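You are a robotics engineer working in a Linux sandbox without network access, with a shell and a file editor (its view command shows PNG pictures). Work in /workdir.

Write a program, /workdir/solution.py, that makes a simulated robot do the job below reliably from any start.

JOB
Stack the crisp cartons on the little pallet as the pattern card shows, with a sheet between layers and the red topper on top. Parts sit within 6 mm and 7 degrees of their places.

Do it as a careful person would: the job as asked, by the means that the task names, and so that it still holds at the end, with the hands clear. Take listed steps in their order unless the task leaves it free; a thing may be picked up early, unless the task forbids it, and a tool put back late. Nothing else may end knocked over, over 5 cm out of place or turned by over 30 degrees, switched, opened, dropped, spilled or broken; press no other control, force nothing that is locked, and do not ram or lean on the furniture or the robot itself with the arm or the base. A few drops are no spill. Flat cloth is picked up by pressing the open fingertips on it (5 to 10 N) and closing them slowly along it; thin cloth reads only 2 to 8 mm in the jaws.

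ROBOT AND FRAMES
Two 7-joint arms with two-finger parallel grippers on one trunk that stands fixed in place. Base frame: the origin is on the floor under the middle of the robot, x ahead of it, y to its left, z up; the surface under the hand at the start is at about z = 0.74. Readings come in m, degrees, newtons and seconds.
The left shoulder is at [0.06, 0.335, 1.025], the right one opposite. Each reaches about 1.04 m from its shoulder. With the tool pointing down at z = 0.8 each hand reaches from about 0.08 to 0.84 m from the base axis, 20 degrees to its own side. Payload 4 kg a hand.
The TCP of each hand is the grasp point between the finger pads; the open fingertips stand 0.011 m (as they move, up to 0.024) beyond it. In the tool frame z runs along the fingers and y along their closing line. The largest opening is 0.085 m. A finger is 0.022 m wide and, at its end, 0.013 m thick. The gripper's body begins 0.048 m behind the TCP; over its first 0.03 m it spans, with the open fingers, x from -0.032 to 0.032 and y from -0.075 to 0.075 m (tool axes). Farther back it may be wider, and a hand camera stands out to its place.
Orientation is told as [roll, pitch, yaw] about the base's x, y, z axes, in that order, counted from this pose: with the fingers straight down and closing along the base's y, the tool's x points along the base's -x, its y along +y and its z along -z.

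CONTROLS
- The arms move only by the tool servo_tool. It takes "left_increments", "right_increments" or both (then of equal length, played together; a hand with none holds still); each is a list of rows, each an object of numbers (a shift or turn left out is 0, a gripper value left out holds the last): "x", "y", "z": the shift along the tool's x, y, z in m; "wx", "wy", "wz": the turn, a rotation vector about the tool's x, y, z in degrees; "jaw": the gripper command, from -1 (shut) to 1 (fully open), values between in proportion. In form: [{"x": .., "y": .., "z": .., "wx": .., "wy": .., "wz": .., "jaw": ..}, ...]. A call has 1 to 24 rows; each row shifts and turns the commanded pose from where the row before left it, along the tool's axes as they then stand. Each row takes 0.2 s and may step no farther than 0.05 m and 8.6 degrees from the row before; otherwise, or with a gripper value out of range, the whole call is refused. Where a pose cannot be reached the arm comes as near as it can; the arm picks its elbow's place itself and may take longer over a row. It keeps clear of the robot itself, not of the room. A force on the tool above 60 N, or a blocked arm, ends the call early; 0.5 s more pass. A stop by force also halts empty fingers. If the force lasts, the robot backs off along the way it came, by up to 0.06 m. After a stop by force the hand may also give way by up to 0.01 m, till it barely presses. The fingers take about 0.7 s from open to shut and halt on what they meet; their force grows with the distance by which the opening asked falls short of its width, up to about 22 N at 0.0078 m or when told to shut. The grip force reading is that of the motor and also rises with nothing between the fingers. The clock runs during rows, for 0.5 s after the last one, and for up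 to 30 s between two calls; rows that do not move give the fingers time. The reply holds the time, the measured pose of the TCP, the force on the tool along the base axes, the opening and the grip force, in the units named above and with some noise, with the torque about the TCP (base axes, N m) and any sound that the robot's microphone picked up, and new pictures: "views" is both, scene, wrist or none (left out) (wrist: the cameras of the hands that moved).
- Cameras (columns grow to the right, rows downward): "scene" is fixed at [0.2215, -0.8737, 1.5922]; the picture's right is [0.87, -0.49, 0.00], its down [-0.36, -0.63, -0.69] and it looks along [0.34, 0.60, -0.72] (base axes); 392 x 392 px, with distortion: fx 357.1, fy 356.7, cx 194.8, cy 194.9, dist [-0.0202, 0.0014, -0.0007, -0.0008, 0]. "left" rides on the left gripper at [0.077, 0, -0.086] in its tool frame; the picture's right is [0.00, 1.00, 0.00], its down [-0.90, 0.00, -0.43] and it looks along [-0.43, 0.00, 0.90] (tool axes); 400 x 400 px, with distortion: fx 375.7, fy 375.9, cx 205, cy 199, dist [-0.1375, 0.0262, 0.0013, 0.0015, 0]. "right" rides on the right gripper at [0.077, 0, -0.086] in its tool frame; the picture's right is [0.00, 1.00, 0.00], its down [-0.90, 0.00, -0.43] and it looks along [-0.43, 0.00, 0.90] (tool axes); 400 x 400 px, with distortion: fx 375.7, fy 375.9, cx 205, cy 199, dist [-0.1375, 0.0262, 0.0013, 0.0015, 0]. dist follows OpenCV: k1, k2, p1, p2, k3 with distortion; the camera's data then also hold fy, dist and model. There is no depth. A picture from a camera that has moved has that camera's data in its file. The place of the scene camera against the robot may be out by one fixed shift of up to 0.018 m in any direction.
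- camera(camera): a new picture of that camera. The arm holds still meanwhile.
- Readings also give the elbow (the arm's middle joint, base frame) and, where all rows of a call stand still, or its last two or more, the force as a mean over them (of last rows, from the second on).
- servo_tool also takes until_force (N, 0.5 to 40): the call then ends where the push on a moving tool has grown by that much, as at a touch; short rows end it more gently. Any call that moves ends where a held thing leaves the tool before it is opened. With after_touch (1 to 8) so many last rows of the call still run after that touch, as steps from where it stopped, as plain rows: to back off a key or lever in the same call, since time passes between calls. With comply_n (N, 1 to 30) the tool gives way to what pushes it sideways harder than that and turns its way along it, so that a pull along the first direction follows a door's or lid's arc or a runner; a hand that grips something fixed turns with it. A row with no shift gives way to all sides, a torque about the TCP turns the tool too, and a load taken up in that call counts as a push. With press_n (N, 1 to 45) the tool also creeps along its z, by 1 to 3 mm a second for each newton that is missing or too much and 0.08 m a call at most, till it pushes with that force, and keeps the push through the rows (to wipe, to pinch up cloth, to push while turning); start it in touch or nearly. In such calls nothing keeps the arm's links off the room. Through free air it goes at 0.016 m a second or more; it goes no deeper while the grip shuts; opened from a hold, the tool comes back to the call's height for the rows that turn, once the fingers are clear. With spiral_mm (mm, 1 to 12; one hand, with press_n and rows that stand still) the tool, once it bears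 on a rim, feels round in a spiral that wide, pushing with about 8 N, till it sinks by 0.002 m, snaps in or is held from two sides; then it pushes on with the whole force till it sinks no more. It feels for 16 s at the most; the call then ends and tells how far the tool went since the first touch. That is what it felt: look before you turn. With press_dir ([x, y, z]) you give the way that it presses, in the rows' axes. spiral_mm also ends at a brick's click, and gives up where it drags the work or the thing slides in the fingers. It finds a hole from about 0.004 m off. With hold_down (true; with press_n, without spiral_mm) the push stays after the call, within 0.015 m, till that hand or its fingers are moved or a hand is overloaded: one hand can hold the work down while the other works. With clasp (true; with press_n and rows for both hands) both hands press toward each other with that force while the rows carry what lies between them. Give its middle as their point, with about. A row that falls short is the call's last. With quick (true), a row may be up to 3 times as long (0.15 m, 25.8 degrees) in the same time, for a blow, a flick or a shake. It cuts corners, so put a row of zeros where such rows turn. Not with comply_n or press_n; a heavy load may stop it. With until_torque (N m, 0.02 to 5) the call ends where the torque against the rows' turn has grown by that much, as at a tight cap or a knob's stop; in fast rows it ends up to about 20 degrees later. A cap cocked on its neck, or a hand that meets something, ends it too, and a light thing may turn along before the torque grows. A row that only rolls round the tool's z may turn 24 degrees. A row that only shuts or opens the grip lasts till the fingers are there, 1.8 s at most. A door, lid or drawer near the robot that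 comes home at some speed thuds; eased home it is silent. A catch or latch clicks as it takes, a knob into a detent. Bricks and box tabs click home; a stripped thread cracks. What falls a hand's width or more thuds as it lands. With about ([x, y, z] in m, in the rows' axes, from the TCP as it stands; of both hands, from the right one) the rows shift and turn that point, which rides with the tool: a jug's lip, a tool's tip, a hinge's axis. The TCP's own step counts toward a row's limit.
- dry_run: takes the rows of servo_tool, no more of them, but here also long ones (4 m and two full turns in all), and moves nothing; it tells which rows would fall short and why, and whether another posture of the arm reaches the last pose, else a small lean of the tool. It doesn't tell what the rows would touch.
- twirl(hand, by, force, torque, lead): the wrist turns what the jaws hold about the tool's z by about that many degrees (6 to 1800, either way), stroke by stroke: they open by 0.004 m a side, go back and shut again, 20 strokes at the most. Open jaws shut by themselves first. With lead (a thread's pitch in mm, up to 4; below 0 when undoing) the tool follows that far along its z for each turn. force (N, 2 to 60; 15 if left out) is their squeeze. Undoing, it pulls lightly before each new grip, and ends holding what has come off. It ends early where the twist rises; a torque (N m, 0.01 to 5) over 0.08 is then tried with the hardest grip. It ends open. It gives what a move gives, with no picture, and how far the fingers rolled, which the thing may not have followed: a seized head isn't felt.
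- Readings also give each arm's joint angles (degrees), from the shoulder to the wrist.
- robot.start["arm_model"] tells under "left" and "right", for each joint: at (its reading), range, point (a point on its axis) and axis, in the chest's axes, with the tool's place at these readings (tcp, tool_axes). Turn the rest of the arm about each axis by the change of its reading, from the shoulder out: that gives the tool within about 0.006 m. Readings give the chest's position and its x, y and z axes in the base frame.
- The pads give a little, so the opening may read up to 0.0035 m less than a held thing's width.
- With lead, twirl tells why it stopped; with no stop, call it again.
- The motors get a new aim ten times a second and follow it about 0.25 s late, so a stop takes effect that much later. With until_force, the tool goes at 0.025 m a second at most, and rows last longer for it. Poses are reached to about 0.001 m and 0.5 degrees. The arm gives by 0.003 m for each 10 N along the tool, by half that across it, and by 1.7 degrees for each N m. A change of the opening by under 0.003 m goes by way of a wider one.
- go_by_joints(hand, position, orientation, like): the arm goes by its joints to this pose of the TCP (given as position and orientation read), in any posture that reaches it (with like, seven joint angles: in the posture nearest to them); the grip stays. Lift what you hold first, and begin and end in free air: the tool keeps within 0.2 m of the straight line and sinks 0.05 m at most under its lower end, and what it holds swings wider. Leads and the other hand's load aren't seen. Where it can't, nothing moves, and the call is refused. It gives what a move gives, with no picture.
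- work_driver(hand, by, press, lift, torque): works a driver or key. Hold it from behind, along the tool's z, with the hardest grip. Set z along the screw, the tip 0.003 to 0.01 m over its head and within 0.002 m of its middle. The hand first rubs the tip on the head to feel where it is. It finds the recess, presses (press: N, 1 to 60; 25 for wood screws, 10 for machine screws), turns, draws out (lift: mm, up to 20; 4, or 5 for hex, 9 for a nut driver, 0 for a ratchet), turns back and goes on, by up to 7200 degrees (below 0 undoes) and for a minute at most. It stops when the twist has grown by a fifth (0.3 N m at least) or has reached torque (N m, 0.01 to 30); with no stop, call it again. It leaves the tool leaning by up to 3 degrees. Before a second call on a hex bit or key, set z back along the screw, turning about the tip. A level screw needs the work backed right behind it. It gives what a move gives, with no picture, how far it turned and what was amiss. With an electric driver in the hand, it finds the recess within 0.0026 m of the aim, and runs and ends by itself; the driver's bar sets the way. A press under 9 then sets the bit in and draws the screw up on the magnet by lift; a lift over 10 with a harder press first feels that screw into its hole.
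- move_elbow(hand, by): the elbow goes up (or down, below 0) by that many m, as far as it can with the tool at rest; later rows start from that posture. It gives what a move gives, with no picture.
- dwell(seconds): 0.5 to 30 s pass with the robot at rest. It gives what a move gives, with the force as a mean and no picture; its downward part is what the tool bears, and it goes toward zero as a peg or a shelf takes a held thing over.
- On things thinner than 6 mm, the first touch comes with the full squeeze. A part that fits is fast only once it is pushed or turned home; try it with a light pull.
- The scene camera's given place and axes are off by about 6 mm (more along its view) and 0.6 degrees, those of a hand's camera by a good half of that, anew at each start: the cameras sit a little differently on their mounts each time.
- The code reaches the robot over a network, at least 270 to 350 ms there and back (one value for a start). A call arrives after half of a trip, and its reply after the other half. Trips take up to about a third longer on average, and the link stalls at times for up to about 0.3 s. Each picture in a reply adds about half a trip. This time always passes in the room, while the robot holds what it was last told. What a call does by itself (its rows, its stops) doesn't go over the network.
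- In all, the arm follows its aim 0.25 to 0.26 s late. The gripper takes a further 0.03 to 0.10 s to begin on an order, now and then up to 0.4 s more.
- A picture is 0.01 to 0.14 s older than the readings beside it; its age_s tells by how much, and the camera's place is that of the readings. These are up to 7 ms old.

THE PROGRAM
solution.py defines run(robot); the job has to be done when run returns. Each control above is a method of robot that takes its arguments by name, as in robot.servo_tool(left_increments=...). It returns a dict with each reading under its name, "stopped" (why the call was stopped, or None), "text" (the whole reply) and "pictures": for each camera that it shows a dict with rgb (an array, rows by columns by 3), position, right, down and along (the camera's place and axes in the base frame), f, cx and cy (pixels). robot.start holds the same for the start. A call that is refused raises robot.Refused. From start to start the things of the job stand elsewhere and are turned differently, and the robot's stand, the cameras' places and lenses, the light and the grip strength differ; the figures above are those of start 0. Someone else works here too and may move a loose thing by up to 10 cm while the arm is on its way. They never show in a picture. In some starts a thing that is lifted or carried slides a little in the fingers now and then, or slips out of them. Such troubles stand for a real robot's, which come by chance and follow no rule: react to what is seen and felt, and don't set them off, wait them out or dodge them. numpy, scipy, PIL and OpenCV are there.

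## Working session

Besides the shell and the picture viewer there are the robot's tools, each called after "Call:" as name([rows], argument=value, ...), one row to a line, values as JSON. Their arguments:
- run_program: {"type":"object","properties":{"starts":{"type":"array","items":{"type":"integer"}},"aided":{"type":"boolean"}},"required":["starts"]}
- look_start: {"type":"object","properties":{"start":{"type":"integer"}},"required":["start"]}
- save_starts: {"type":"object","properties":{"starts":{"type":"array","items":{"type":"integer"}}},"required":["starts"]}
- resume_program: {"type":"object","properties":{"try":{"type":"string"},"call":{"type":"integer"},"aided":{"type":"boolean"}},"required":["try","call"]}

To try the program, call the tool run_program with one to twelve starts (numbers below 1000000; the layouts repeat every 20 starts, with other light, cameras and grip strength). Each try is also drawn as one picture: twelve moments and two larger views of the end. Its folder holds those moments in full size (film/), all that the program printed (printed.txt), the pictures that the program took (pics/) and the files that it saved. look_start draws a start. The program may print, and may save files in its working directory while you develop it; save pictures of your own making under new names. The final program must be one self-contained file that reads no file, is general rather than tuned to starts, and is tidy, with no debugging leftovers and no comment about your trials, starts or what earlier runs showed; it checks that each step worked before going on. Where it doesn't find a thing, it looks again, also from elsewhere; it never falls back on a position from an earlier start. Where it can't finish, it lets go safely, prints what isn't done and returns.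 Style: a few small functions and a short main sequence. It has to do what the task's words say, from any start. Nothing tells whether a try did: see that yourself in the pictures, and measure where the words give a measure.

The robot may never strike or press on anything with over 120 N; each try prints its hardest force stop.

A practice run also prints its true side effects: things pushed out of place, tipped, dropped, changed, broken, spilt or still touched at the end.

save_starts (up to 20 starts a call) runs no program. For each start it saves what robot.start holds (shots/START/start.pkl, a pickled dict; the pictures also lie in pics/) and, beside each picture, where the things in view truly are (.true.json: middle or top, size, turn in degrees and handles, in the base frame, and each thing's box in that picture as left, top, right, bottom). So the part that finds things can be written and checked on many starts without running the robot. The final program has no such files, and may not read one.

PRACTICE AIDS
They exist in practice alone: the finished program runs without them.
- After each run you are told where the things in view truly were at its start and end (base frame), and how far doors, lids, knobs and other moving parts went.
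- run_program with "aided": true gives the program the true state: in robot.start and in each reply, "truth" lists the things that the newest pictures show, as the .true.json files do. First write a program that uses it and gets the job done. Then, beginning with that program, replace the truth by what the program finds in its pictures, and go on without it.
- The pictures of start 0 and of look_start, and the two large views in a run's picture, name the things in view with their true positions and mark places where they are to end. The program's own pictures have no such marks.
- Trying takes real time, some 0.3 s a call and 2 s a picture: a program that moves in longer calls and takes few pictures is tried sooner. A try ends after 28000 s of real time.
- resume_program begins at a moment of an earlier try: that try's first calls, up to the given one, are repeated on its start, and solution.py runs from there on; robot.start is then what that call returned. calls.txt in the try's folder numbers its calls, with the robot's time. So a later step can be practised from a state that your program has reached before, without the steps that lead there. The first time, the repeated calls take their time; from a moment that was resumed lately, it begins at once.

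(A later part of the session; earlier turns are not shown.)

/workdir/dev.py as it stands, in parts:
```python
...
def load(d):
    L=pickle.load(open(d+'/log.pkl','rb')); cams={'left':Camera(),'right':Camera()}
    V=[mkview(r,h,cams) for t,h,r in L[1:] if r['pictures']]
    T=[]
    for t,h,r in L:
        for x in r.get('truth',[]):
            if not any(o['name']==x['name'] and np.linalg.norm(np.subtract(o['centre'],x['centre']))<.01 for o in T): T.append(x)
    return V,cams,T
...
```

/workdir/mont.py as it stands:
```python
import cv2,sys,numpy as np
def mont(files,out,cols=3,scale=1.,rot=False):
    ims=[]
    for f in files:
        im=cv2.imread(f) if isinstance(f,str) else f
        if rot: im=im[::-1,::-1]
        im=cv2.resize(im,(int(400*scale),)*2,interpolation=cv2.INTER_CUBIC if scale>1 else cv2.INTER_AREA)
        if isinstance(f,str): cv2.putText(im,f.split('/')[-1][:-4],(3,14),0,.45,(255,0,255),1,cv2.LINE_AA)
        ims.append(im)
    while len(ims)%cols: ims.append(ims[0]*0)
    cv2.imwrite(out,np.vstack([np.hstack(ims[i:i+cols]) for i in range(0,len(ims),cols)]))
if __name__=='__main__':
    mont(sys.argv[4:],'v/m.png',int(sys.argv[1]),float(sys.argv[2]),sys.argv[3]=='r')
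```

Call:
run_program(starts=[3000,3021,3042,3063,3084,3105,3126,3147,3168,3189,3210,3231])

```text
start 3000: the program ran to its end; ended at 1047 s after 477 calls; force stops 0; side effects: none; picture: runs/028_start3000/film.png
truly, at the start (base frame, m): orange crisp carton middle [0.377, 0.033, 0.773], turned -95.0 degrees; orange crisp carton middle [0.486, -0.341, 0.773], turned -89.0 degrees; orange crisp carton middle [0.542, 0.16, 0.773], turned -88.0 degrees; orange crisp carton middle [0.683, 0.047, 0.773], turned -87.0 degrees; tier sheet middle [0.615, -0.18, 0.825], turned -90.0 degrees; green crisp carton middle [0.395, 0.206, 0.773], turned -101.0 degrees; green crisp carton middle [0.561, 0.021, 0.773], turned -85.0 degrees; green crisp carton middle [0.373, -0.51, 0.773], turned -92.0 degrees; green crisp carton middle [0.638, 0.196, 0.773], turned -89.0 degrees; tier sheet middle [0.675, -0.14, 0.825], turned -90.0 degrees; blue crisp carton middle [0.466, 0.03, 0.773], turned -110.0 degrees; blue crisp carton middle [0.391, -0.324, 0.773], turned 116.0 degrees; blue crisp carton middle [0.473, 0.17, 0.773], turned -90.0 degrees; blue crisp carton middle [0.474, -0.504, 0.773], turned -91.0 degrees; display topper middle [0.633, -0.383, 0.775], turned -15.0 degrees; display pallet middle [0.47, -0.16, 0.756], turned -90.0 degrees
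truly, at the end (base frame, m): orange crisp carton middle [0.415, -0.188, 0.805], turned 90.0 degrees; orange crisp carton middle [0.498, -0.215, 0.805], turned -180.0 degrees; orange crisp carton middle [0.443, -0.106, 0.805], turned -180.0 degrees; tier sheet middle [0.471, -0.161, 0.839], turned 180.0 degrees; green crisp carton middle [0.497, -0.106, 0.874], turned -180.0 degrees; green crisp carton middle [0.525, -0.187, 0.874], turned -90.0 degrees; green crisp carton middle [0.442, -0.216, 0.874], turned 0.0 degrees; green crisp carton middle [0.414, -0.133, 0.874], turned -90.0 degrees; tier sheet middle [0.469, -0.162, 0.908], turned -180.0 degrees; blue crisp carton middle [0.525, -0.134, 0.943], turned -90.0 degrees; blue crisp carton middle [0.498, -0.215, 0.943], turned 180.0 degrees; blue crisp carton middle [0.415, -0.189, 0.943], turned 90.0 degrees; display topper middle [0.471, -0.163, 0.993], turned 90.0 degrees; blue taster pack middle [0.47, 0.88, 0.756], turned 1.0 degrees
The stack is complete.

start 3021: the program ran to its end; ended at 1023 s after 479 calls; force stops 0; side effects: none; picture: runs/028_start3021/film.png
truly, at the start (base frame, m): orange crisp carton middle [0.287, 0.019, 0.773], turned -98.0 degrees; orange crisp carton middle [0.362, -0.362, 0.773], turned -89.0 degrees; orange crisp carton middle [0.443, 0.213, 0.773], turned -86.0 degrees; orange crisp carton middle [0.534, 0.036, 0.773], turned -87.0 degrees; tier sheet middle [0.515, -0.18, 0.825], turned -90.0 degrees; green crisp carton middle [0.275, 0.214, 0.773], turned -103.0 degrees; green crisp carton middle [0.45, 0.085, 0.773], turned -88.0 degrees; green crisp carton middle [0.291, -0.534, 0.773], turned -77.0 degrees; green crisp carton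 middle [0.526, 0.203, 0.773], turned -99.0 degrees; tier sheet middle [0.575, -0.14, 0.825], turned -90.0 degrees; blue crisp carton middle [0.364, 0.045, 0.773], turned -89.0 degrees; blue crisp carton middle [0.284, -0.358, 0.773], turned -101.0 degrees; blue crisp carton middle [0.366, 0.182, 0.773], turned -84.0 degrees; blue crisp carton middle [0.384, -0.534, 0.773], turned -95.0 degrees; display topper middle [0.548, -0.434, 0.775], turned -99.0 degrees; display pallet middle [0.37, -0.16, 0.756], turned -90.0 degrees
truly, at the end (base frame, m): orange crisp carton middle [0.398, -0.215, 0.805], turned -180.0 degrees; orange crisp carton middle [0.316, -0.187, 0.805], turned 90.0 degrees; orange crisp carton middle [0.343, -0.106, 0.805], turned 0.0 degrees; green crisp carton middle [0.342, -0.215, 0.874], turned -180.0 degrees; green crisp carton middle [0.426, -0.188, 0.874], turned -90.0 degrees; green crisp carton middle [0.397, -0.105, 0.874], turned 0.0 degrees; green crisp carton middle [0.315, -0.132, 0.874], turned -90.0 degrees; tier sheet middle [0.368, -0.161, 0.908], turned 180.0 degrees; blue crisp carton middle [0.343, -0.105, 0.943], turned 180.0 degrees; blue crisp carton middle [0.425, -0.133, 0.943], turned -90.0 degrees; display topper middle [0.37, -0.16, 0.993], turned 90.0 degrees
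The stack is complete.

start 3042: the program ran to its end; ended at 1114 s after 514 calls; force stops 0; side effects: none; picture: runs/028_start3042/film.png
truly, at the start (base frame, m): orange crisp carton middle [0.387, 0.147, 0.773], turned -86.0 degrees; orange crisp carton middle [0.464, -0.266, 0.773], turned -99.0 degrees; orange crisp carton middle [0.558, 0.264, 0.773], turned -91.0 degrees; orange crisp carton middle [0.688, 0.111, 0.773], turned -99.0 degrees; tier sheet middle [0.615, -0.08, 0.825], turned -90.0 degrees; green crisp carton middle [0.382, 0.296, 0.773], turned -96.0 degrees; green crisp carton middle [0.597, 0.116, 0.773], turned -109.0 degrees; green crisp carton middle [0.37, -0.414, 0.773], turned -88.0 degrees; green crisp carton middle [0.664, 0.269, 0.773], turned -62.0 degrees; tier sheet middle [0.675, -0.04, 0.825], turned -90.0 degrees; blue crisp carton middle [0.473, 0.124, 0.773], turned -81.0 degrees; blue crisp carton middle [0.371, -0.253, 0.773], turned -88.0 degrees; blue crisp carton middle [0.464, 0.335, 0.773], turned -103.0 degrees; blue crisp carton middle [0.475, -0.418, 0.773], turned -80.0 degrees; display topper middle [0.642, -0.31, 0.775], turned -62.0 degrees; display pallet middle [0.47, -0.06, 0.756], turned -90.0 degrees
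truly, at the end (base frame, m): orange crisp carton middle [0.442, -0.006, 0.805], turned -180.0 degrees; orange crisp carton middle [0.415, -0.088, 0.805], turned -90.0 degrees; orange crisp carton middle [0.498, -0.115, 0.805], turned 0.0 degrees; tier sheet middle [0.473, -0.062, 0.839], turned -180.0 degrees; green crisp carton middle [0.442, -0.114, 0.874], turned 0.0 degrees; green crisp carton middle [0.526, -0.087, 0.874], turned 90.0 degrees; green crisp carton middle [0.415, -0.032, 0.874], turned -90.0 degrees; tier sheet middle [0.473, -0.06, 0.908], turned 0.0 degrees; blue crisp carton middle [0.442, -0.005, 0.943], turned 180.0 degrees; blue crisp carton middle [0.498, -0.114, 0.943], turned -180.0 degrees; blue crisp carton middle [0.415, -0.089, 0.943], turned 90.0 degrees; blue crisp carton middle [0.525, -0.033, 0.943], turned 90.0 degrees; display topper middle [0.469, -0.062, 0.993], turned 90.0 degrees
The stack is complete.

start 3063: the program ran to its end; ended at 1158 s after 520 calls; force stops 0; side effects: none; picture: runs/028_start3063/film.png
truly, at the start (base frame, m): orange crisp carton middle [0.326, -0.032, 0.773], turned -56.0 degrees; orange crisp carton middle [0.416, -0.4, 0.773], turned -82.0 degrees; orange crisp carton middle [0.496, 0.183, 0.773], turned -92.0 degrees; orange crisp carton middle [0.62, -0.018, 0.773], turned -83.0 degrees; tier sheet middle [0.565, -0.23, 0.825], turned -90.0 degrees; green crisp carton middle [0.343, 0.103, 0.773], turned -104.0 degrees; green crisp carton middle [0.511, 0.024, 0.773], turned -77.0 degrees; green crisp carton middle [0.347, -0.543, 0.773], turned -95.0 degrees; green crisp carton middle [0.611, 0.161, 0.773], turned -110.0 degrees; tier sheet middle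 [0.625, -0.19, 0.825], turned -90.0 degrees; blue crisp carton middle [0.427, -0.013, 0.773], turned -83.0 degrees; blue crisp carton middle [0.325, -0.386, 0.773], turned -86.0 degrees; blue crisp carton middle [0.425, 0.124, 0.773], turned -93.0 degrees; blue crisp carton middle [0.426, -0.579, 0.773], turned -84.0 degrees; display topper middle [0.563, -0.489, 0.775], turned -91.0 degrees; display pallet middle [0.42, -0.21, 0.756], turned -90.0 degrees
truly, at the end (base frame, m): orange crisp carton middle [0.392, -0.154, 0.805], turned 0.0 degrees; orange crisp carton middle [0.365, -0.237, 0.805], turned -90.0 degrees; orange crisp carton middle [0.45, -0.265, 0.805], turned 180.0 degrees; tier sheet middle [0.421, -0.211, 0.839], turned -180.0 degrees; green crisp carton middle [0.393, -0.264, 0.874], turned 180.0 degrees; green crisp carton middle [0.475, -0.237, 0.874], turned -90.0 degrees; green crisp carton middle [0.366, -0.182, 0.874], turned 90.0 degrees; blue crisp carton middle [0.475, -0.183, 0.943], turned -90.0 degrees; blue crisp carton middle [0.448, -0.264, 0.943], turned -180.0 degrees; display topper middle [0.42, -0.208, 0.993], turned 90.0 degrees
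Looking again: the orange part isn't where it was
The stack is complete.

start 3084: the program ran to its end; ended at 1200 s after 558 calls; force stops 0; side effects: none; picture: runs/028_start3084/film.png
truly, at the start (base frame, m): orange crisp carton middle [0.299, 0.028, 0.773], turned -89.0 degrees; orange crisp carton middle [0.378, -0.357, 0.773], turned -78.0 degrees; orange crisp carton middle [0.454, 0.161, 0.773], turned -73.0 degrees; orange crisp carton middle [0.564, 0.025, 0.773], turned -82.0 degrees; tier sheet middle [0.515, -0.18, 0.825], turned -90.0 degrees; green crisp carton middle [0.279, 0.202, 0.773], turned -88.0 degrees; green crisp carton middle [0.48, 0.017, 0.773], turned -92.0 degrees; green crisp carton middle [0.286, -0.504, 0.773], turned -102.0 degrees; green crisp carton middle [0.567, 0.205, 0.773], turned -73.0 degrees; tier sheet middle [0.575, -0.14, 0.825], turned -90.0 degrees; blue crisp carton middle [0.385, 0.014, 0.773], turned -85.0 degrees; blue crisp carton middle [0.282, -0.352, 0.773], turned -72.0 degrees; blue crisp carton middle [0.366, 0.206, 0.773], turned -81.0 degrees; blue crisp carton middle [0.378, -0.485, 0.773], turned -88.0 degrees; display topper middle [0.529, -0.465, 0.775], turned -95.0 degrees; display pallet middle [0.37, -0.16, 0.756], turned -90.0 degrees
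truly, at the end (base frame, m): orange crisp carton middle [0.316, -0.187, 0.805], turned -90.0 degrees; orange crisp carton middle [0.342, -0.106, 0.805], turned 0.0 degrees; orange crisp carton middle [0.398, -0.214, 0.805], turned -180.0 degrees; tier sheet middle [0.369, -0.16, 0.839], turned -180.0 degrees; green crisp carton middle [0.343, -0.214, 0.874], turned 180.0 degrees; green crisp carton middle [0.425, -0.187, 0.874], turned -90.0 degrees; green crisp carton middle [0.315, -0.132, 0.874], turned -90.0 degrees; tier sheet middle [0.371, -0.16, 0.908], turned -180.0 degrees; blue crisp carton middle [0.341, -0.105, 0.943], turned -180.0 degrees; blue crisp carton middle [0.315, -0.187, 0.943], turned -90.0 degrees; blue crisp carton middle [0.398, -0.215, 0.943], turned 0.0 degrees; display topper middle [0.371, -0.159, 0.993], turned 90.0 degrees; leaflet middle [0.76, -0.455, 0.873], turned -89.0 degrees
Looking again: the orange part wasn't gripped as meant
The stack is complete.

start 3105: the program ran to its end; ended at 1047 s after 500 calls; force stops 0; side effects: none; picture: runs/028_start3105/film.png
truly, at the start (base frame, m): orange crisp carton middle [0.286, 0.044, 0.773], turned -90.0 degrees; orange crisp carton middle [0.376, -0.365, 0.773], turned -99.0 degrees; orange crisp carton middle [0.458, 0.167, 0.773], turned -89.0 degrees; orange crisp carton middle [0.548, 0.021, 0.773], turned -74.0 degrees; tier sheet middle [0.515, -0.18, 0.825], turned -90.0 degrees; green crisp carton middle [0.266, 0.167, 0.773], turned -92.0 degrees; green crisp carton middle [0.455, 0.036, 0.773], turned -92.0 degrees; green crisp carton middle [0.298, -0.51, 0.773], turned -84.0 degrees; green crisp carton middle [0.576, 0.158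, 0.773], turned -122.0 degrees; tier sheet middle [0.575, -0.14, 0.825], turned -90.0 degrees; blue crisp carton middle [0.365, 0.034, 0.773], turned -87.0 degrees; blue crisp carton middle [0.365, 0.184, 0.773], turned -83.0 degrees; blue crisp carton middle [0.386, -0.489, 0.773], turned -94.0 degrees; display topper middle [0.57, -0.395, 0.775], turned -82.0 degrees; display pallet middle [0.37, -0.16, 0.756], turned -90.0 degrees; pattern card middle [0.754, 0.188, 0.873], turned -84.0 degrees
truly, at the end (base frame, m): orange crisp carton middle [0.397, -0.215, 0.805], turned 180.0 degrees; orange crisp carton middle [0.343, -0.105, 0.805], turned -180.0 degrees; orange crisp carton middle [0.316, -0.186, 0.805], turned -90.0 degrees; tier sheet middle [0.37, -0.161, 0.839], turned -180.0 degrees; green crisp carton middle [0.397, -0.105, 0.874], turned -180.0 degrees; green crisp carton middle [0.343, -0.214, 0.874], turned -180.0 degrees; green crisp carton middle [0.425, -0.187, 0.874], turned 90.0 degrees; green crisp carton middle [0.315, -0.132, 0.874], turned 90.0 degrees; tier sheet middle [0.369, -0.161, 0.908], turned -180.0 degrees; blue crisp carton middle [0.342, -0.104, 0.943], turned -180.0 degrees; blue crisp carton middle [0.316, -0.187, 0.943], turned -90.0 degrees; blue crisp carton middle [0.398, -0.215, 0.943], turned 0.0 degrees; display topper middle [0.37, -0.16, 0.993], turned 90.0 degrees
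The stack is complete.

start 3126: the program ran to its end; ended at 1025 s after 491 calls; force stops 0; side effects: none; picture: runs/028_start3126/film.png
truly, at the start (base frame, m): orange crisp carton middle [0.321, -0.008, 0.773], turned -87.0 degrees; orange crisp carton middle [0.436, -0.401, 0.773], turned -92.0 degrees; orange crisp carton middle [0.517, 0.167, 0.773], turned -89.0 degrees; orange crisp carton middle [0.618, -0.002, 0.773], turned -91.0 degrees; tier sheet middle [0.565, -0.23, 0.825], turned -90.0 degrees; green crisp carton middle [0.356, 0.138, 0.773], turned -91.0 degrees; green crisp carton middle [0.54, -0.022, 0.773], turned -78.0 degrees; green crisp carton middle [0.33, -0.53, 0.773], turned -77.0 degrees; green crisp carton middle [0.632, 0.145, 0.773], turned -75.0 degrees; tier sheet middle [0.625, -0.19, 0.825], turned -90.0 degrees; blue crisp carton middle [0.448, -0.032, 0.773], turned -97.0 degrees; blue crisp carton middle [0.325, -0.386, 0.773], turned -51.0 degrees; blue crisp carton middle [0.448, 0.137, 0.773], turned -89.0 degrees; blue crisp carton middle [0.422, -0.55, 0.773], turned -82.0 degrees; display topper middle [0.579, -0.516, 0.775], turned -89.0 degrees; display pallet middle [0.42, -0.21, 0.756], turned -90.0 degrees
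truly, at the end (base frame, m): orange crisp carton middle [0.392, -0.154, 0.805], turned 180.0 degrees; orange crisp carton middle [0.365, -0.236, 0.805], turned 90.0 degrees; orange crisp carton middle [0.447, -0.263, 0.805], turned -179.0 degrees; orange crisp carton middle [0.475, -0.181, 0.805], turned -90.0 degrees; tier sheet middle [0.421, -0.211, 0.839], turned 180.0 degrees; green crisp carton middle [0.448, -0.154, 0.874], turned 180.0 degrees; green crisp carton middle [0.393, -0.263, 0.874], turned -180.0 degrees; green crisp carton middle [0.474, -0.236, 0.874], turned 90.0 degrees; green crisp carton middle [0.366, -0.18, 0.874], turned -90.0 degrees; tier sheet middle [0.42, -0.21, 0.908], turned -180.0 degrees; blue crisp carton middle [0.475, -0.181, 0.943], turned -90.0 degrees; blue crisp carton middle [0.448, -0.264, 0.943], turned -179.0 degrees; display topper middle [0.42, -0.209, 0.993], turned 90.0 degrees; blue taster pack middle [0.42, 0.83, 0.756], turned 1.0 degrees
The stack is complete.

start 3147: the program ran to its end; ended at 1067 s after 495 calls; force stops 0; side effects: none; picture: runs/028_start3147/film.png
truly, at the start (base frame, m): orange crisp carton middle [0.327, -0.024, 0.773], turned -95.0 degrees; orange crisp carton middle [0.416, -0.395, 0.773], turned -96.0 degrees; orange crisp carton middle [0.513, 0.126, 0.773], turned -79.0 degrees; orange crisp carton middle [0.622, -0.008, 0.773], turned -85.0 degrees; tier sheet middle [0.565, -0.23, 0.825], turned -90.0 degrees; green crisp carton middle [0.327, 0.106, 0.773], turned -137.0 degrees; green crisp carton middle [0.523, -0.011, 0.773], turned 112.0 degrees; green crisp carton middle [0.349, -0.551, 0.773], turned -95.0 degrees; green crisp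 carton middle [0.622, 0.158, 0.773], turned -67.0 degrees; tier sheet middle [0.625, -0.19, 0.825], turned -90.0 degrees; blue crisp carton middle [0.424, -0.023, 0.773], turned -96.0 degrees; blue crisp carton middle [0.33, -0.4, 0.773], turned -80.0 degrees; blue crisp carton middle [0.427, 0.136, 0.773], turned -93.0 degrees; blue crisp carton middle [0.432, -0.522, 0.773], turned -84.0 degrees; display topper middle [0.578, -0.489, 0.775], turned -82.0 degrees; display pallet middle [0.42, -0.21, 0.756], turned -90.0 degrees
truly, at the end (base frame, m): orange crisp carton middle [0.393, -0.155, 0.805], turned 0.0 degrees; orange crisp carton middle [0.366, -0.237, 0.805], turned -90.0 degrees; tier sheet middle [0.42, -0.21, 0.839], turned -180.0 degrees; green crisp carton middle [0.392, -0.264, 0.874], turned 180.0 degrees; green crisp carton middle [0.447, -0.155, 0.874], turned 1.0 degrees; green crisp carton middle [0.475, -0.236, 0.874], turned 90.0 degrees; green crisp carton middle [0.365, -0.182, 0.874], turned -90.0 degrees; tier sheet middle [0.42, -0.209, 0.908], turned -180.0 degrees; blue crisp carton middle [0.475, -0.182, 0.943], turned -90.0 degrees; blue crisp carton middle [0.448, -0.264, 0.943], turned -180.0 degrees; blue crisp carton middle [0.366, -0.236, 0.943], turned 90.0 degrees; display topper middle [0.42, -0.21, 0.993], turned 90.0 degrees
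The stack is complete.

start 3168: the program ran to its end; ended at 1201 s after 537 calls; force stops 0; side effects: none; picture: runs/028_start3168/film.png
truly, at the start (base frame, m): orange crisp carton middle [0.292, 0.025, 0.773], turned -86.0 degrees; orange crisp carton middle [0.367, -0.341, 0.773], turned -84.0 degrees; orange crisp carton middle [0.456, 0.168, 0.773], turned -98.0 degrees; orange crisp carton middle [0.543, 0.018, 0.773], turned -88.0 degrees; tier sheet middle [0.515, -0.18, 0.825], turned -90.0 degrees; green crisp carton middle [0.272, 0.211, 0.773], turned -98.0 degrees; green crisp carton middle [0.459, 0.033, 0.773], turned 98.0 degrees; green crisp carton middle [0.271, -0.472, 0.773], turned -87.0 degrees; green crisp carton middle [0.556, 0.19, 0.773], turned -107.0 degrees; tier sheet middle [0.575, -0.14, 0.825], turned -90.0 degrees; blue crisp carton middle [0.369, 0.044, 0.773], turned -95.0 degrees; blue crisp carton middle [0.271, -0.326, 0.773], turned -98.0 degrees; blue crisp carton middle [0.367, 0.197, 0.773], turned -74.0 degrees; blue crisp carton middle [0.361, -0.501, 0.773], turned -95.0 degrees; display topper middle [0.518, -0.429, 0.775], turned -88.0 degrees; pattern card middle [0.752, 0.15, 0.873], turned -84.0 degrees
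truly, at the end (base frame, m): orange crisp carton middle [0.398, -0.214, 0.805], turned 0.0 degrees; orange crisp carton middle [0.343, -0.105, 0.805], turned 0.0 degrees; orange crisp carton middle [0.314, -0.187, 0.805], turned -90.0 degrees; green crisp carton middle [0.425, -0.187, 0.874], turned 90.0 degrees; green crisp carton middle [0.342, -0.214, 0.874], turned 0.0 degrees; green crisp carton middle [0.316, -0.132, 0.874], turned -90.0 degrees; tier sheet middle [0.371, -0.16, 0.908], turned -180.0 degrees; blue crisp carton middle [0.425, -0.132, 0.943], turned -90.0 degrees; blue crisp carton middle [0.342, -0.105, 0.943], turned 0.0 degrees; blue crisp carton middle [0.315, -0.187, 0.943], turned -90.0 degrees; display topper middle [0.37, -0.159, 0.993], turned 90.0 degrees
Looking again: the fingers landed on something at the green part
The stack is complete.

start 3189: the program ran to its end; ended at 1115 s after 495 calls; force stops 0; side effects: none; picture: runs/028_start3189/film.png
truly, at the start (base frame, m): orange crisp carton middle [0.342, 0.074, 0.773], turned -97.0 degrees; orange crisp carton middle [0.415, -0.287, 0.773], turned -90.0 degrees; orange crisp carton middle [0.494, 0.258, 0.773], turned -94.0 degrees; orange crisp carton middle [0.631, 0.091, 0.773], turned -80.0 degrees; tier sheet middle [0.565, -0.13, 0.825], turned -90.0 degrees; green crisp carton middle [0.348, 0.256, 0.773], turned -87.0 degrees; green crisp carton middle [0.5, 0.099, 0.773], turned -93.0 degrees; green crisp carton middle [0.323, -0.487, 0.773], turned -102.0 degrees; green crisp carton middle [0.604, 0.266, 0.773], turned -14.0 degrees; tier sheet middle [0.625, -0.09, 0.825], turned -90.0 degrees; blue crisp carton middle [0.423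, 0.08, 0.773], turned -89.0 degrees; blue crisp carton middle [0.318, -0.29, 0.773], turned -96.0 degrees; blue crisp carton middle [0.423, 0.22, 0.773], turned -90.0 degrees; blue crisp carton middle [0.425, -0.473, 0.773], turned -85.0 degrees; display topper middle [0.583, -0.371, 0.775], turned 19.0 degrees; display pallet middle [0.42, -0.11, 0.756], turned -90.0 degrees
truly, at the end (base frame, m): orange crisp carton middle [0.394, -0.055, 0.805], turned -180.0 degrees; orange crisp carton middle [0.448, -0.165, 0.805], turned 0.0 degrees; orange crisp carton middle [0.365, -0.137, 0.805], turned 90.0 degrees; green crisp carton middle [0.365, -0.081, 0.874], turned -90.0 degrees; green crisp carton middle [0.474, -0.137, 0.874], turned 90.0 degrees; green crisp carton middle [0.393, -0.164, 0.874], turned 0.0 degrees; tier sheet middle [0.418, -0.11, 0.908], turned -180.0 degrees; blue crisp carton middle [0.475, -0.081, 0.943], turned -90.0 degrees; blue crisp carton middle [0.449, -0.164, 0.943], turned 1.0 degrees; blue crisp carton middle [0.393, -0.055, 0.943], turned 0.0 degrees; blue crisp carton middle [0.365, -0.138, 0.943], turned 90.0 degrees; display topper middle [0.42, -0.108, 0.993], turned 90.0 degrees
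The stack is complete.

start 3210: the program ran to its end; ended at 1203 s after 541 calls; force stops 0; side effects: none; picture: runs/028_start3210/film.png
truly, at the start (base frame, m): orange crisp carton middle [0.313, 0.043, 0.773], turned -93.0 degrees; orange crisp carton middle [0.415, -0.355, 0.773], turned -99.0 degrees; orange crisp carton middle [0.501, 0.174, 0.773], turned -91.0 degrees; orange crisp carton middle [0.618, 0.037, 0.773], turned -115.0 degrees; tier sheet middle [0.565, -0.18, 0.825], turned -90.0 degrees; green crisp carton middle [0.334, 0.2, 0.773], turned -74.0 degrees; green crisp carton middle [0.507, 0.026, 0.773], turned -82.0 degrees; green crisp carton middle [0.312, -0.51, 0.773], turned -90.0 degrees; green crisp carton middle [0.606, 0.183, 0.773], turned 79.0 degrees; tier sheet middle [0.625, -0.14, 0.825], turned -90.0 degrees; blue crisp carton middle [0.413, 0.027, 0.773], turned -88.0 degrees; blue crisp carton middle [0.321, -0.39, 0.773], turned -91.0 degrees; blue crisp carton middle [0.419, 0.164, 0.773], turned -94.0 degrees; blue crisp carton middle [0.428, -0.508, 0.773], turned -89.0 degrees; display topper middle [0.58, -0.433, 0.775], turned -89.0 degrees; display pallet middle [0.42, -0.16, 0.756], turned -90.0 degrees
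truly, at the end (base frame, m): orange crisp carton middle [0.392, -0.105, 0.805], turned -180.0 degrees; orange crisp carton middle [0.448, -0.213, 0.805], turned -179.0 degrees; orange crisp carton middle [0.365, -0.186, 0.805], turned 90.0 degrees; orange crisp carton middle [0.475, -0.132, 0.805], turned -90.0 degrees; tier sheet middle [0.422, -0.159, 0.839], turned -180.0 degrees; green crisp carton middle [0.392, -0.214, 0.874], turned -180.0 degrees; green crisp carton middle [0.366, -0.132, 0.874], turned -90.0 degrees; green crisp carton middle [0.475, -0.187, 0.874], turned 90.0 degrees; green crisp carton middle [0.446, -0.104, 0.874], turned -180.0 degrees; tier sheet middle [0.42, -0.162, 0.908], turned -180.0 degrees; blue crisp carton middle [0.475, -0.132, 0.943], turned -90.0 degrees; blue crisp carton middle [0.366, -0.187, 0.943], turned 90.0 degrees; blue crisp carton middle [0.393, -0.105, 0.943], turned 180.0 degrees; display topper middle [0.42, -0.159, 0.993], turned 90.0 degrees
Looking again: the orange part wasn't gripped as meant
The stack is complete.

start 3231: the program ran to its end; ended at 2610 s after 1022 calls; force stops 0; side effects: dp onion broken; picture: runs/028_start3231/film.png
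truly, at the start (base frame, m): orange crisp carton middle [0.386, 0.014, 0.773], turned -108.0 degrees; orange crisp carton middle [0.472, -0.353, 0.773], turned -106.0 degrees; orange crisp carton middle [0.558, 0.177, 0.773], turned -84.0 degrees; orange crisp carton middle [0.644, 0.023, 0.773], turned -101.0 degrees; tier sheet middle [0.615, -0.18, 0.825], turned -90.0 degrees; green crisp carton middle [0.384, 0.16, 0.773], turned -86.0 degrees; green crisp carton middle [0.563, 0.037, 0.773], turned -96.0 degrees; green crisp carton middle [0.4, -0.543, 0.773], turned -94.0 degrees; green crisp carton middle [0.674, 0.157, 0.773], turned -88.0 degrees; tier sheet middle [0.675, -0.14, 0.825], turned -90.0 degrees; blue crisp carton middle [0.476, 0.018, 0.773], turned -98.0 degrees; blue crisp carton middle [0.379, -0.334, 0.773], turned -93.0 degrees; blue crisp carton middle [0.477, 0.189, 0.773], turned -79.0 degrees; blue crisp carton middle [0.477, -0.536, 0.773], turned -91.0 degrees; display topper middle [0.627, -0.396, 0.775], turned -85.0 degrees; display pallet middle [0.47, -0.16, 0.756], turned -90.0 degrees
truly, at the end (base frame, m): orange crisp carton middle [0.414, -0.187, 0.805], turned -90.0 degrees; orange crisp carton middle [0.442, -0.105, 0.805], turned 0.0 degrees; tier sheet middle [0.472, -0.16, 0.839], turned 180.0 degrees; green crisp carton middle [0.524, -0.187, 0.874], turned -90.0 degrees; green crisp carton middle [0.589, 0.034, 0.773], turned -94.0 degrees; green crisp carton middle [0.442, -0.215, 0.874], turned 0.0 degrees; green crisp carton middle [0.415, -0.13, 0.874], turned -90.0 degrees; tier sheet middle [0.675, -0.14, 0.825], turned -90.0 degrees; blue crisp carton middle [0.476, 0.018, 0.773], turned -98.0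 degrees; blue crisp carton middle [0.379, -0.334, 0.773], turned -93.0 degrees; blue crisp carton middle [0.477, 0.189, 0.773], turned -79.0 degrees; blue crisp carton middle [0.477, -0.536, 0.773], turned -91.0 degrees; display topper middle [0.627, -0.396, 0.775], turned -85.0 degrees
Looking again: the orange part wasn't gripped as meant
Looking again: the green part left the fingers
Looking again: the green part wasn't gripped as meant
Looking again: the green part wasn't gripped as meant
Looking again: the green part wasn't gripped as meant
Looking again: the green part wasn't gripped as meant
Looking again: the green part wasn't gripped as meant
Looking again: the green part wasn't gripped as meant
Looking again: the green part wasn't gripped as meant
Looking again: the green part wasn't gripped as meant
Looking again: the green part wasn't gripped as meant
Looking again: the green part wasn't gripped as meant
Looking again: the green part wasn't gripped as meant
Looking again: the green part wasn't gripped as meant
Looking again: the green part wasn't gripped as meant
Looking again: the green part wasn't gripped as meant
Looking again: the green part wasn't gripped as meant
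Not done: the green level and all above it; the green part wasn't gripped as meant
```

```bash
cd /workdir; ls runs/028_start3231 runs/028_start3231/film; ls runs/028_start3231/pics | wc -l; head -c 1500 runs/028_start3231/calls.txt; grep -n -i "stop\|left the\|heard\|thud" runs/028_start3231/calls.txt | head -30
```

```text
runs/028_start3231:
calls.txt
film
film.png
pics
printed.txt
solution.py

runs/028_start3231/film:
00_0s.png
01_59s.png
02_141s.png
03_243s.png
04_380s.png
05_604s.png
06_863s.png
07_1129s.png
08_1392s.png
09_1718s.png
10_2127s.png
11_2610s.png
644
1 1.1 s servo_tool
2 6.0 s go_by_joints
3 7.3 s servo_tool
4 12.7 s go_by_joints
5 17.6 s servo_tool
6 18.9 s servo_tool
7 22.2 s servo_tool
8 23.5 s servo_tool
9 26.9 s servo_tool
10 28.2 s servo_tool
11 32.1 s servo_tool
12 33.3 s servo_tool
13 37.0 s servo_tool
14 38.2 s servo_tool
15 42.2 s servo_tool
16 43.5 s servo_tool
17 46.9 s servo_tool
18 48.2 s servo_tool
19 53.1 s servo_tool
20 58.4 s servo_tool
21 59.9 s servo_tool
22 61.1 s servo_tool
23 64.4 s servo_tool
24 65.6 s servo_tool
25 69.4 s servo_tool
26 70.6 s servo_tool
27 73.8 s servo_tool
28 75.1 s servo_tool
29 79.0 s servo_tool
30 80.2 s servo_tool
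31 83.5 s servo_tool
32 84.8 s servo_tool
33 117.6 s servo_tool
34 119.0 s servo_tool
35 124.5 s servo_tool
36 126.0 s servo_tool
37 127.3 s servo_tool
38 132.8 s servo_tool
39 133.9 s servo_tool
40 139.1 s servo_tool
41 140.3 s servo_tool
42 145.9 s servo_tool
43 147.3 s servo_tool
44 148.7 s servo_tool
45 171.6 s servo_tool
46 172.7 s servo_tool
47 173.9 s servo_tool
48 175.6 s servo_tool
49 176.9 s servo_tool
50 178.0 s servo_tool
51 179.0 s servo_tool
52 180.1 s servo_tool
53 182.5 s servo_tool
54 184.6 s servo_tool
55 186.0 s servo_tool
56 189.6 s servo_tool
57 190.8 s servo_tool
58 192.4 s servo_tool
59 194.7 s servo_tool
60 197.0 s servo_tool
61 198.3 s servo_tool
62 199.8 s servo_tool
63 200.8 s servo_tool
64 201.9 s servo_tool
65 203.2 s servo_tool
66 204.7 s servo_tool
67 206.1 s servo_tool
68 207.4 s servo_tool
69 208.8 s servo_tool
70 210.0 s servo_tool
```

View /workdir/runs/028_start3231/film.png

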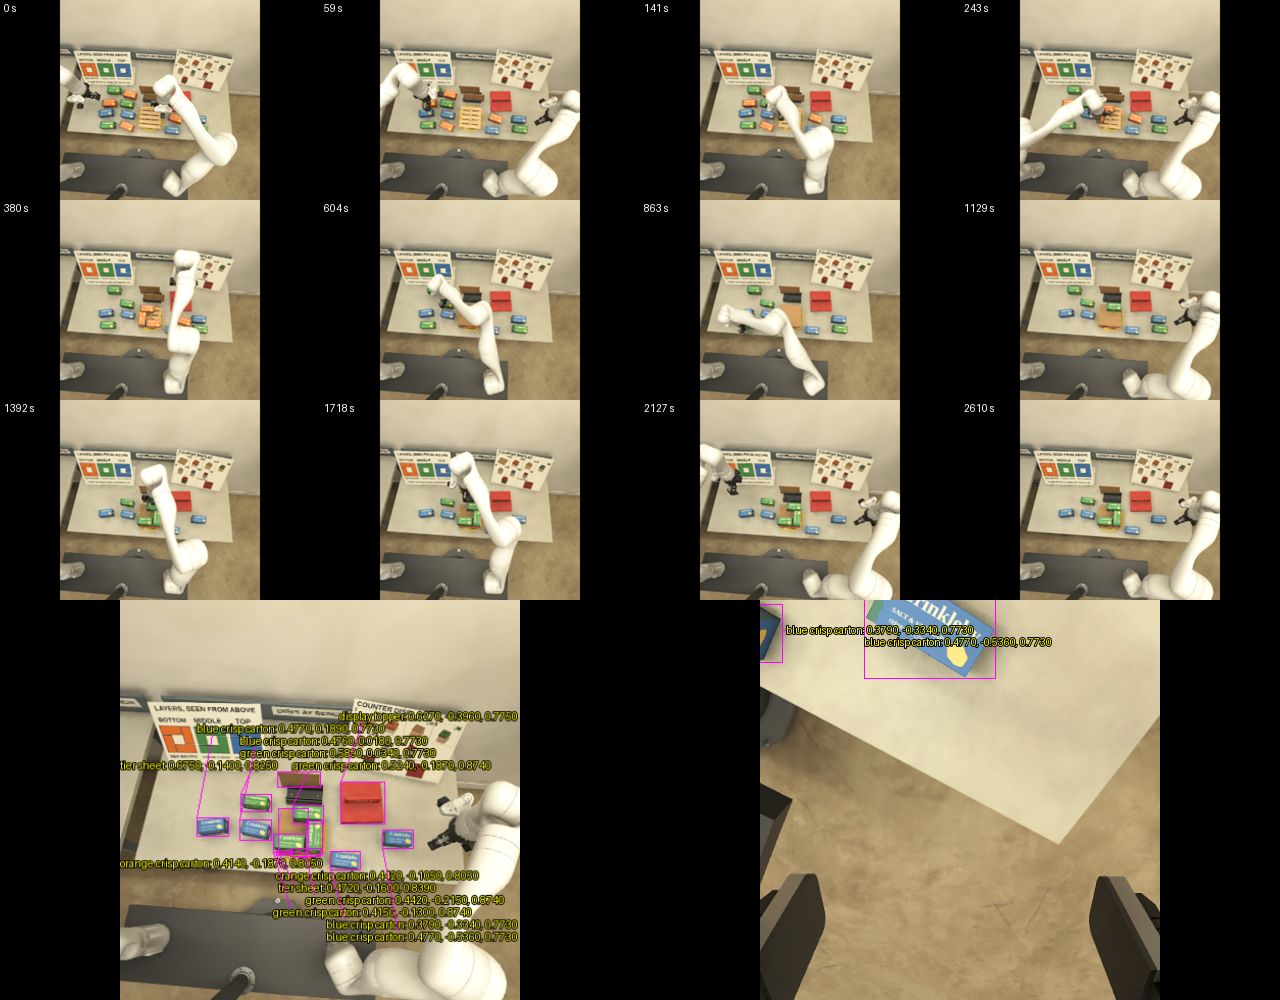

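```bash
cd /workdir && ls runs/028_start3231/pics | head -8; cat runs/028_start3231/pics/$(ls runs/028_start3231/pics | grep json | sed -n 60p); echo; python3 - <<'EOF'
import json,glob
import numpy as np
np.set_printoptions(precision=3,suppress=True)
F=sorted(glob.glob('runs/028_start3231/pics/*.json'))
for f in F[50:150]:
    j=json.load(open(f))
    if j['position'][2]<1.03: print(f[-16:-5],j.get('time_s',''),np.array(j['position']),end=' | ')
EOF
```

```text
000_left.json
000_left.png
000_right.json
000_right.png
000_scene.json
000_scene.png
008_right.json
008_right.png
{"position": [0.5198, -0.1083, 0.9868], "right": [0.0002, -1.0, 0.0003], "down": [-0.8986, -0.0, 0.4389], "along": [-0.4389, -0.0004, -0.8986], "f": 375.7, "cx": 205.0, "cy": 199.0, "fy": 375.9, "dist": [-0.1375, 0.0262, 0.0013, 0.0015, 0], "model": "radial", "age_s": 0.114}
s/1078_left  [ 0.586 -0.03   0.951] | s/1084_left  [ 0.585 -0.028  0.88 ] | cs/112_left  [ 0.515 -0.105  0.926] | cs/119_left  [ 0.52  -0.108  0.987] | cs/121_left  [0.564 0.102 0.944] | cs/129_left  [0.565 0.1   0.881] | cs/139_left  [ 0.416 -0.264  0.923] | cs/148_left  [ 0.413 -0.264  0.988] | s/153_right  [ 0.492 -0.293  0.96 ] | s/161_right  [ 0.49  -0.292  0.881] | s/201_right  [ 0.435 -0.482  0.954] | s/209_right  [ 0.437 -0.479  0.881] | s/218_right  [ 0.559 -0.215  0.925] | s/226_right  [ 0.563 -0.214  0.984] | s/243_right  [ 0.616 -0.103  0.979] | s/283_right  [0.572 0.113 0.947] | s/292_right  [0.572 0.113 0.881] | s/330_right  [0.575 0.113 0.974] | s/335_right  [0.577 0.111 0.881] | s/374_right  [0.378 0.236 0.951] | s/381_right  [0.379 0.236 0.88 ] | s/387_right  [ 0.525 -0.111  0.995] | s/397_right  [ 0.561 -0.041  0.946] | s/407_right  [ 0.56 -0.04  0.88] | s/446_right  [0.578 0.1   0.977] | s/453_right  [0.58  0.099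 0.88 ] | 
```

```bash
cd /workdir && cat > pv.py <<'EOF'
import json,glob,sys,cv2
import numpy as np
from mont import mont
d,a,b=sys.argv[1],int(sys.argv[2]),int(sys.argv[3]); zmax=float(sys.argv[4]) if len(sys.argv)>4 else 1.03
F=sorted(glob.glob(f'runs/{d}/pics/*.json'),key=lambda f:int(f.split('/')[-1].split('_')[0]))
ims=[]
for f in F:
    n=int(f.split('/')[-1].split('_')[0]); j=json.load(open(f))
    if a<=n<=b and j['position'][2]<zmax:
        im=cv2.imread(f[:-4]+'png'); cv2.putText(im,'%s %.3f %.3f %.3f'%(f.split('/')[-1][:-5],*j['position']),(3,390),0,.5,(0,255,255),1); ims.append(im)
print(len(ims)); mont(ims,'v/m.png',5,1)
EOF
python3 pv.py 028_start3231 250 600
```

```text
21
```

View /workdir/v/m.png

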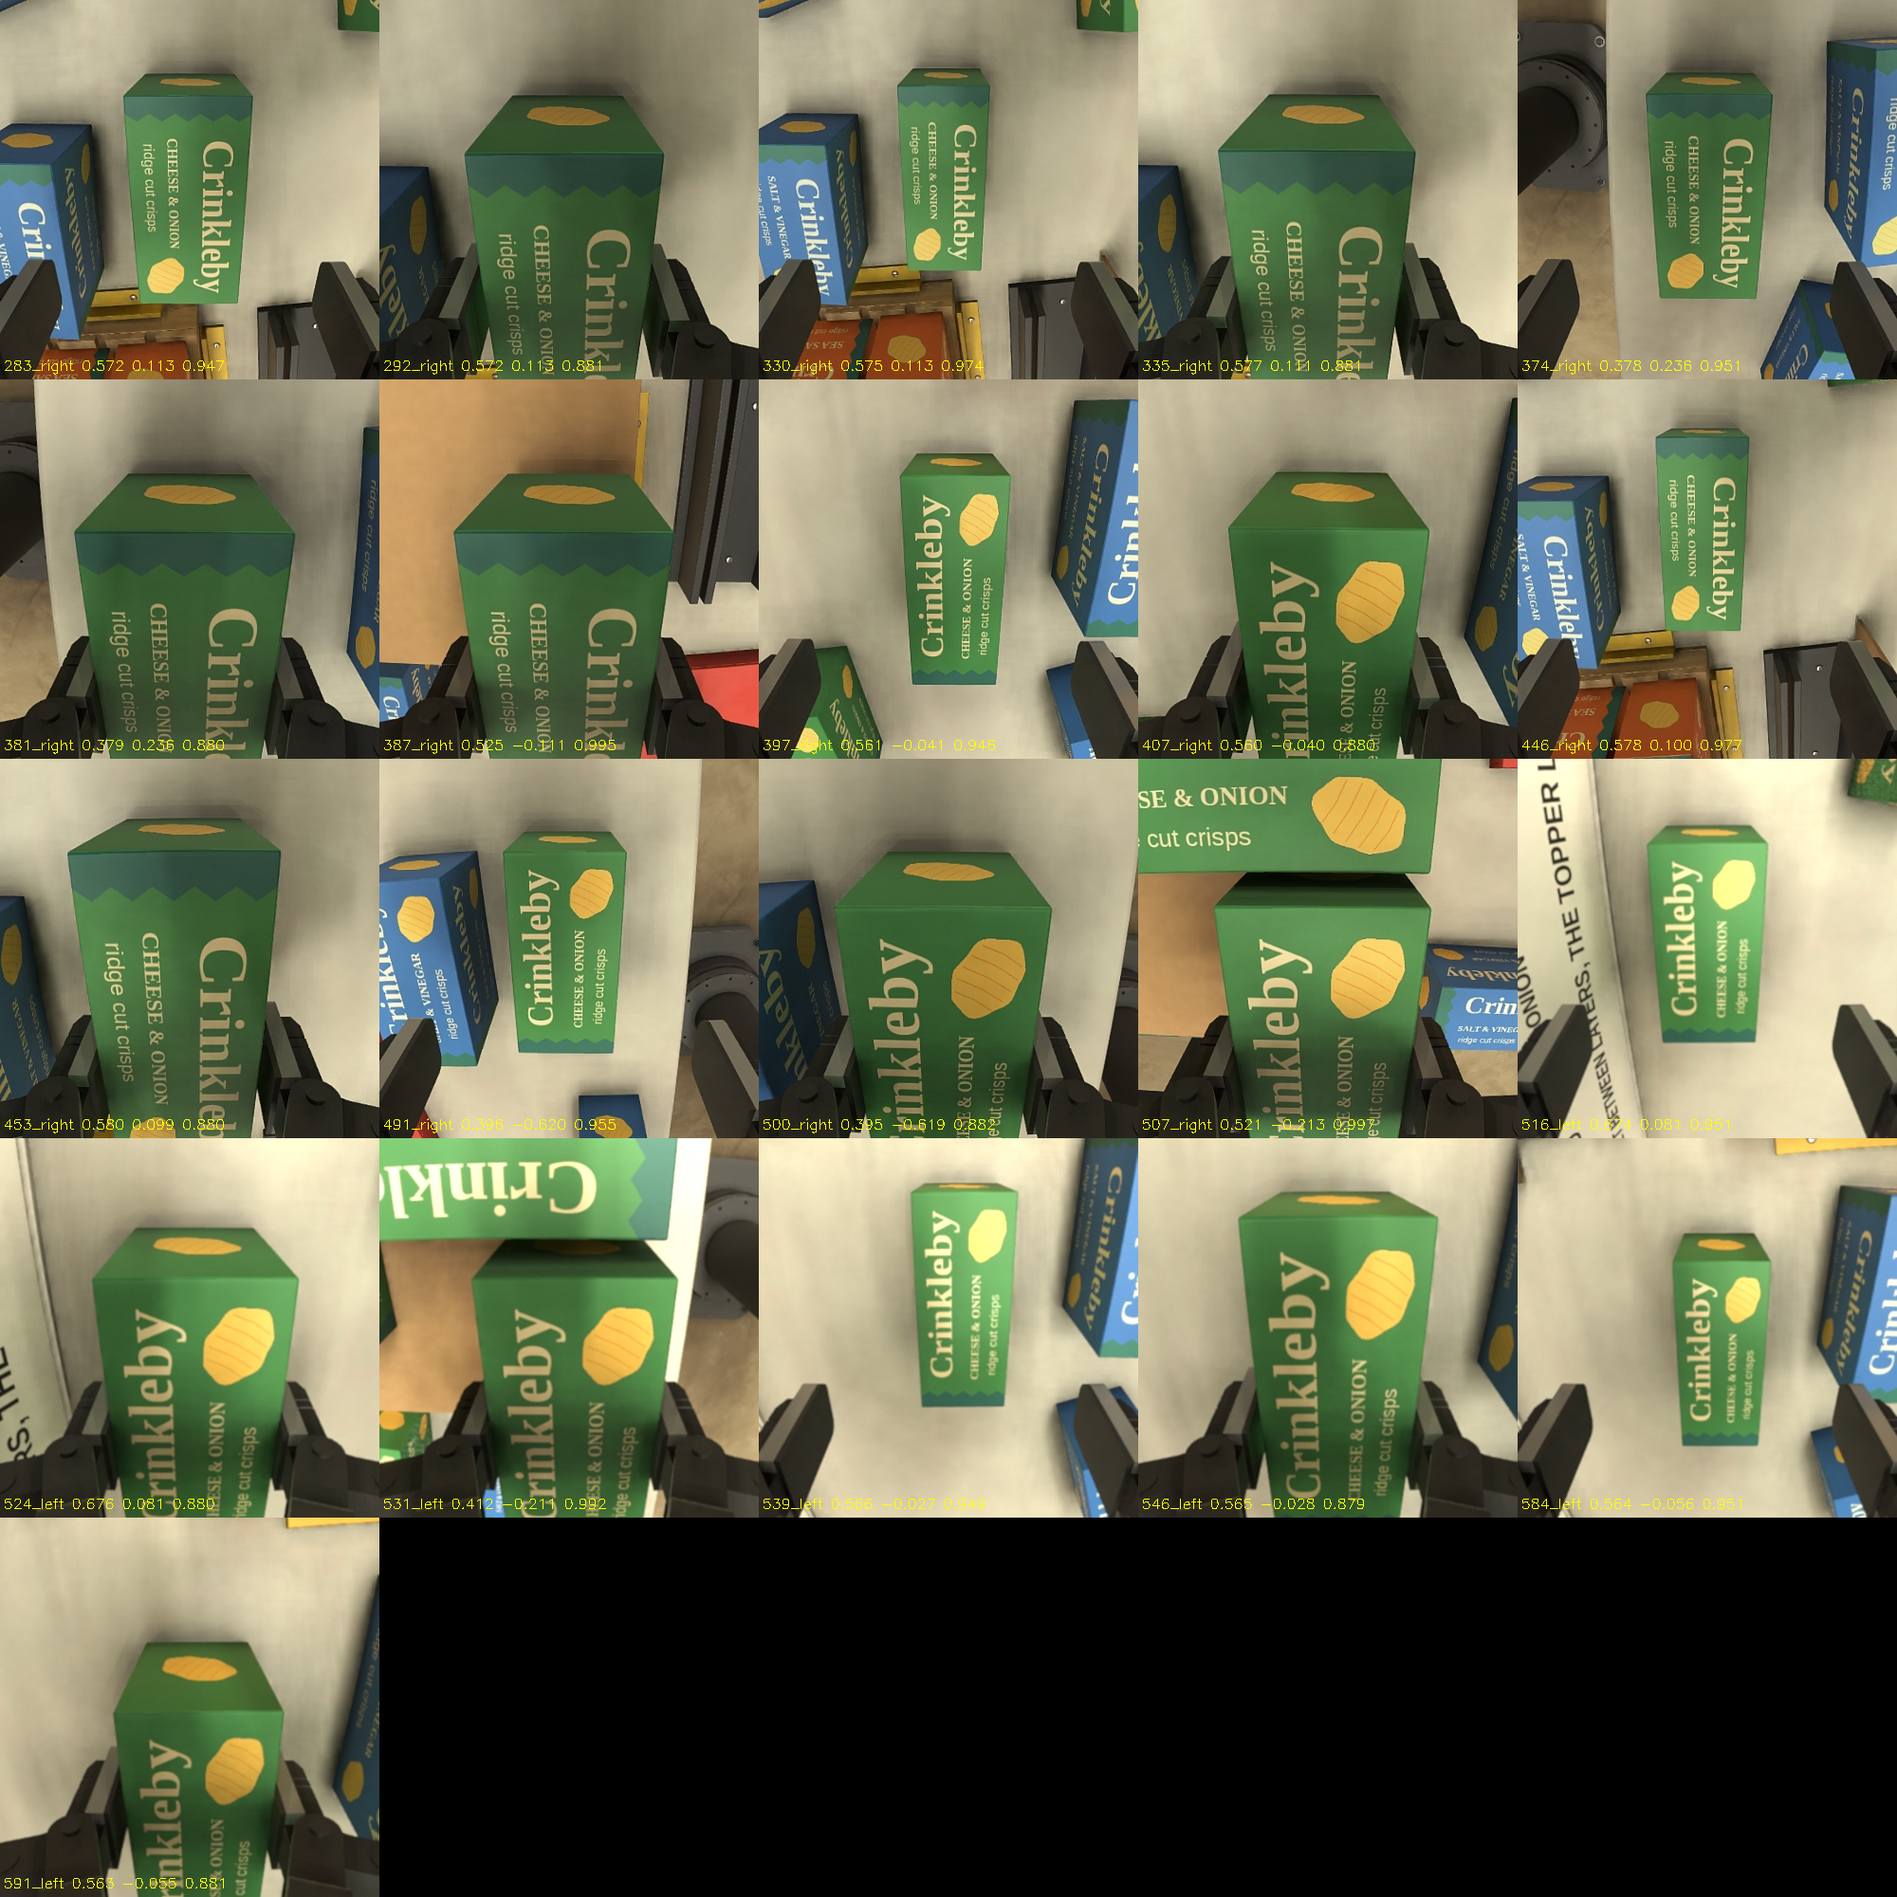

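```bash
cd /workdir && grep -v servo_tool runs/028_start3231/calls.txt | head -12; sed -n 268,292p runs/028_start3231/calls.txt | tr '\n' ';'; echo; cat > t56.py <<'EOF'
import pickle,glob,os
import numpy as np
for d in sorted(glob.glob('runs/02[07]_start*')):
    if not os.path.exists(d+'/full.txt'): continue
    H=[l.split()[-2:] for l in open(d+'/full.txt') if ' held ' in l]
    H=np.array(H,float); c=H[H[:,0]>.04]
    print(d[5:],'width %.4f %.4f'%(c[:,0].min(),c[:,0].max()),'force',np.sort(c[:,1]))
EOF
python3 t56.py
```

```text
2 6.0 s go_by_joints
4 12.7 s go_by_joints
721 1824.4 s go_by_joints
268 664.2 s servo_tool;269 665.5 s servo_tool;270 670.0 s servo_tool;271 675.5 s servo_tool;272 676.7 s servo_tool;273 678.0 s servo_tool;274 681.1 s servo_tool;275 682.4 s servo_tool;276 686.3 s servo_tool;277 687.5 s servo_tool;278 690.6 s servo_tool;279 691.8 s servo_tool;280 695.7 s servo_tool;281 697.0 s servo_tool;282 700.3 s servo_tool;283 701.6 s servo_tool;284 736.4 s servo_tool;285 741.9 s servo_tool;286 744.1 s servo_tool;287 745.4 s servo_tool;288 747.6 s servo_tool;289 748.9 s servo_tool;290 751.3 s servo_tool;291 753.0 s servo_tool;292 754.2 s servo_tool;Traceback (most recent call last):
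  File "/workdir/t56.py", line 6, in <module>
    H=np.array(H,float); c=H[H[:,0]>.04]
ValueError: could not convert string to float: '0.9163]'
```

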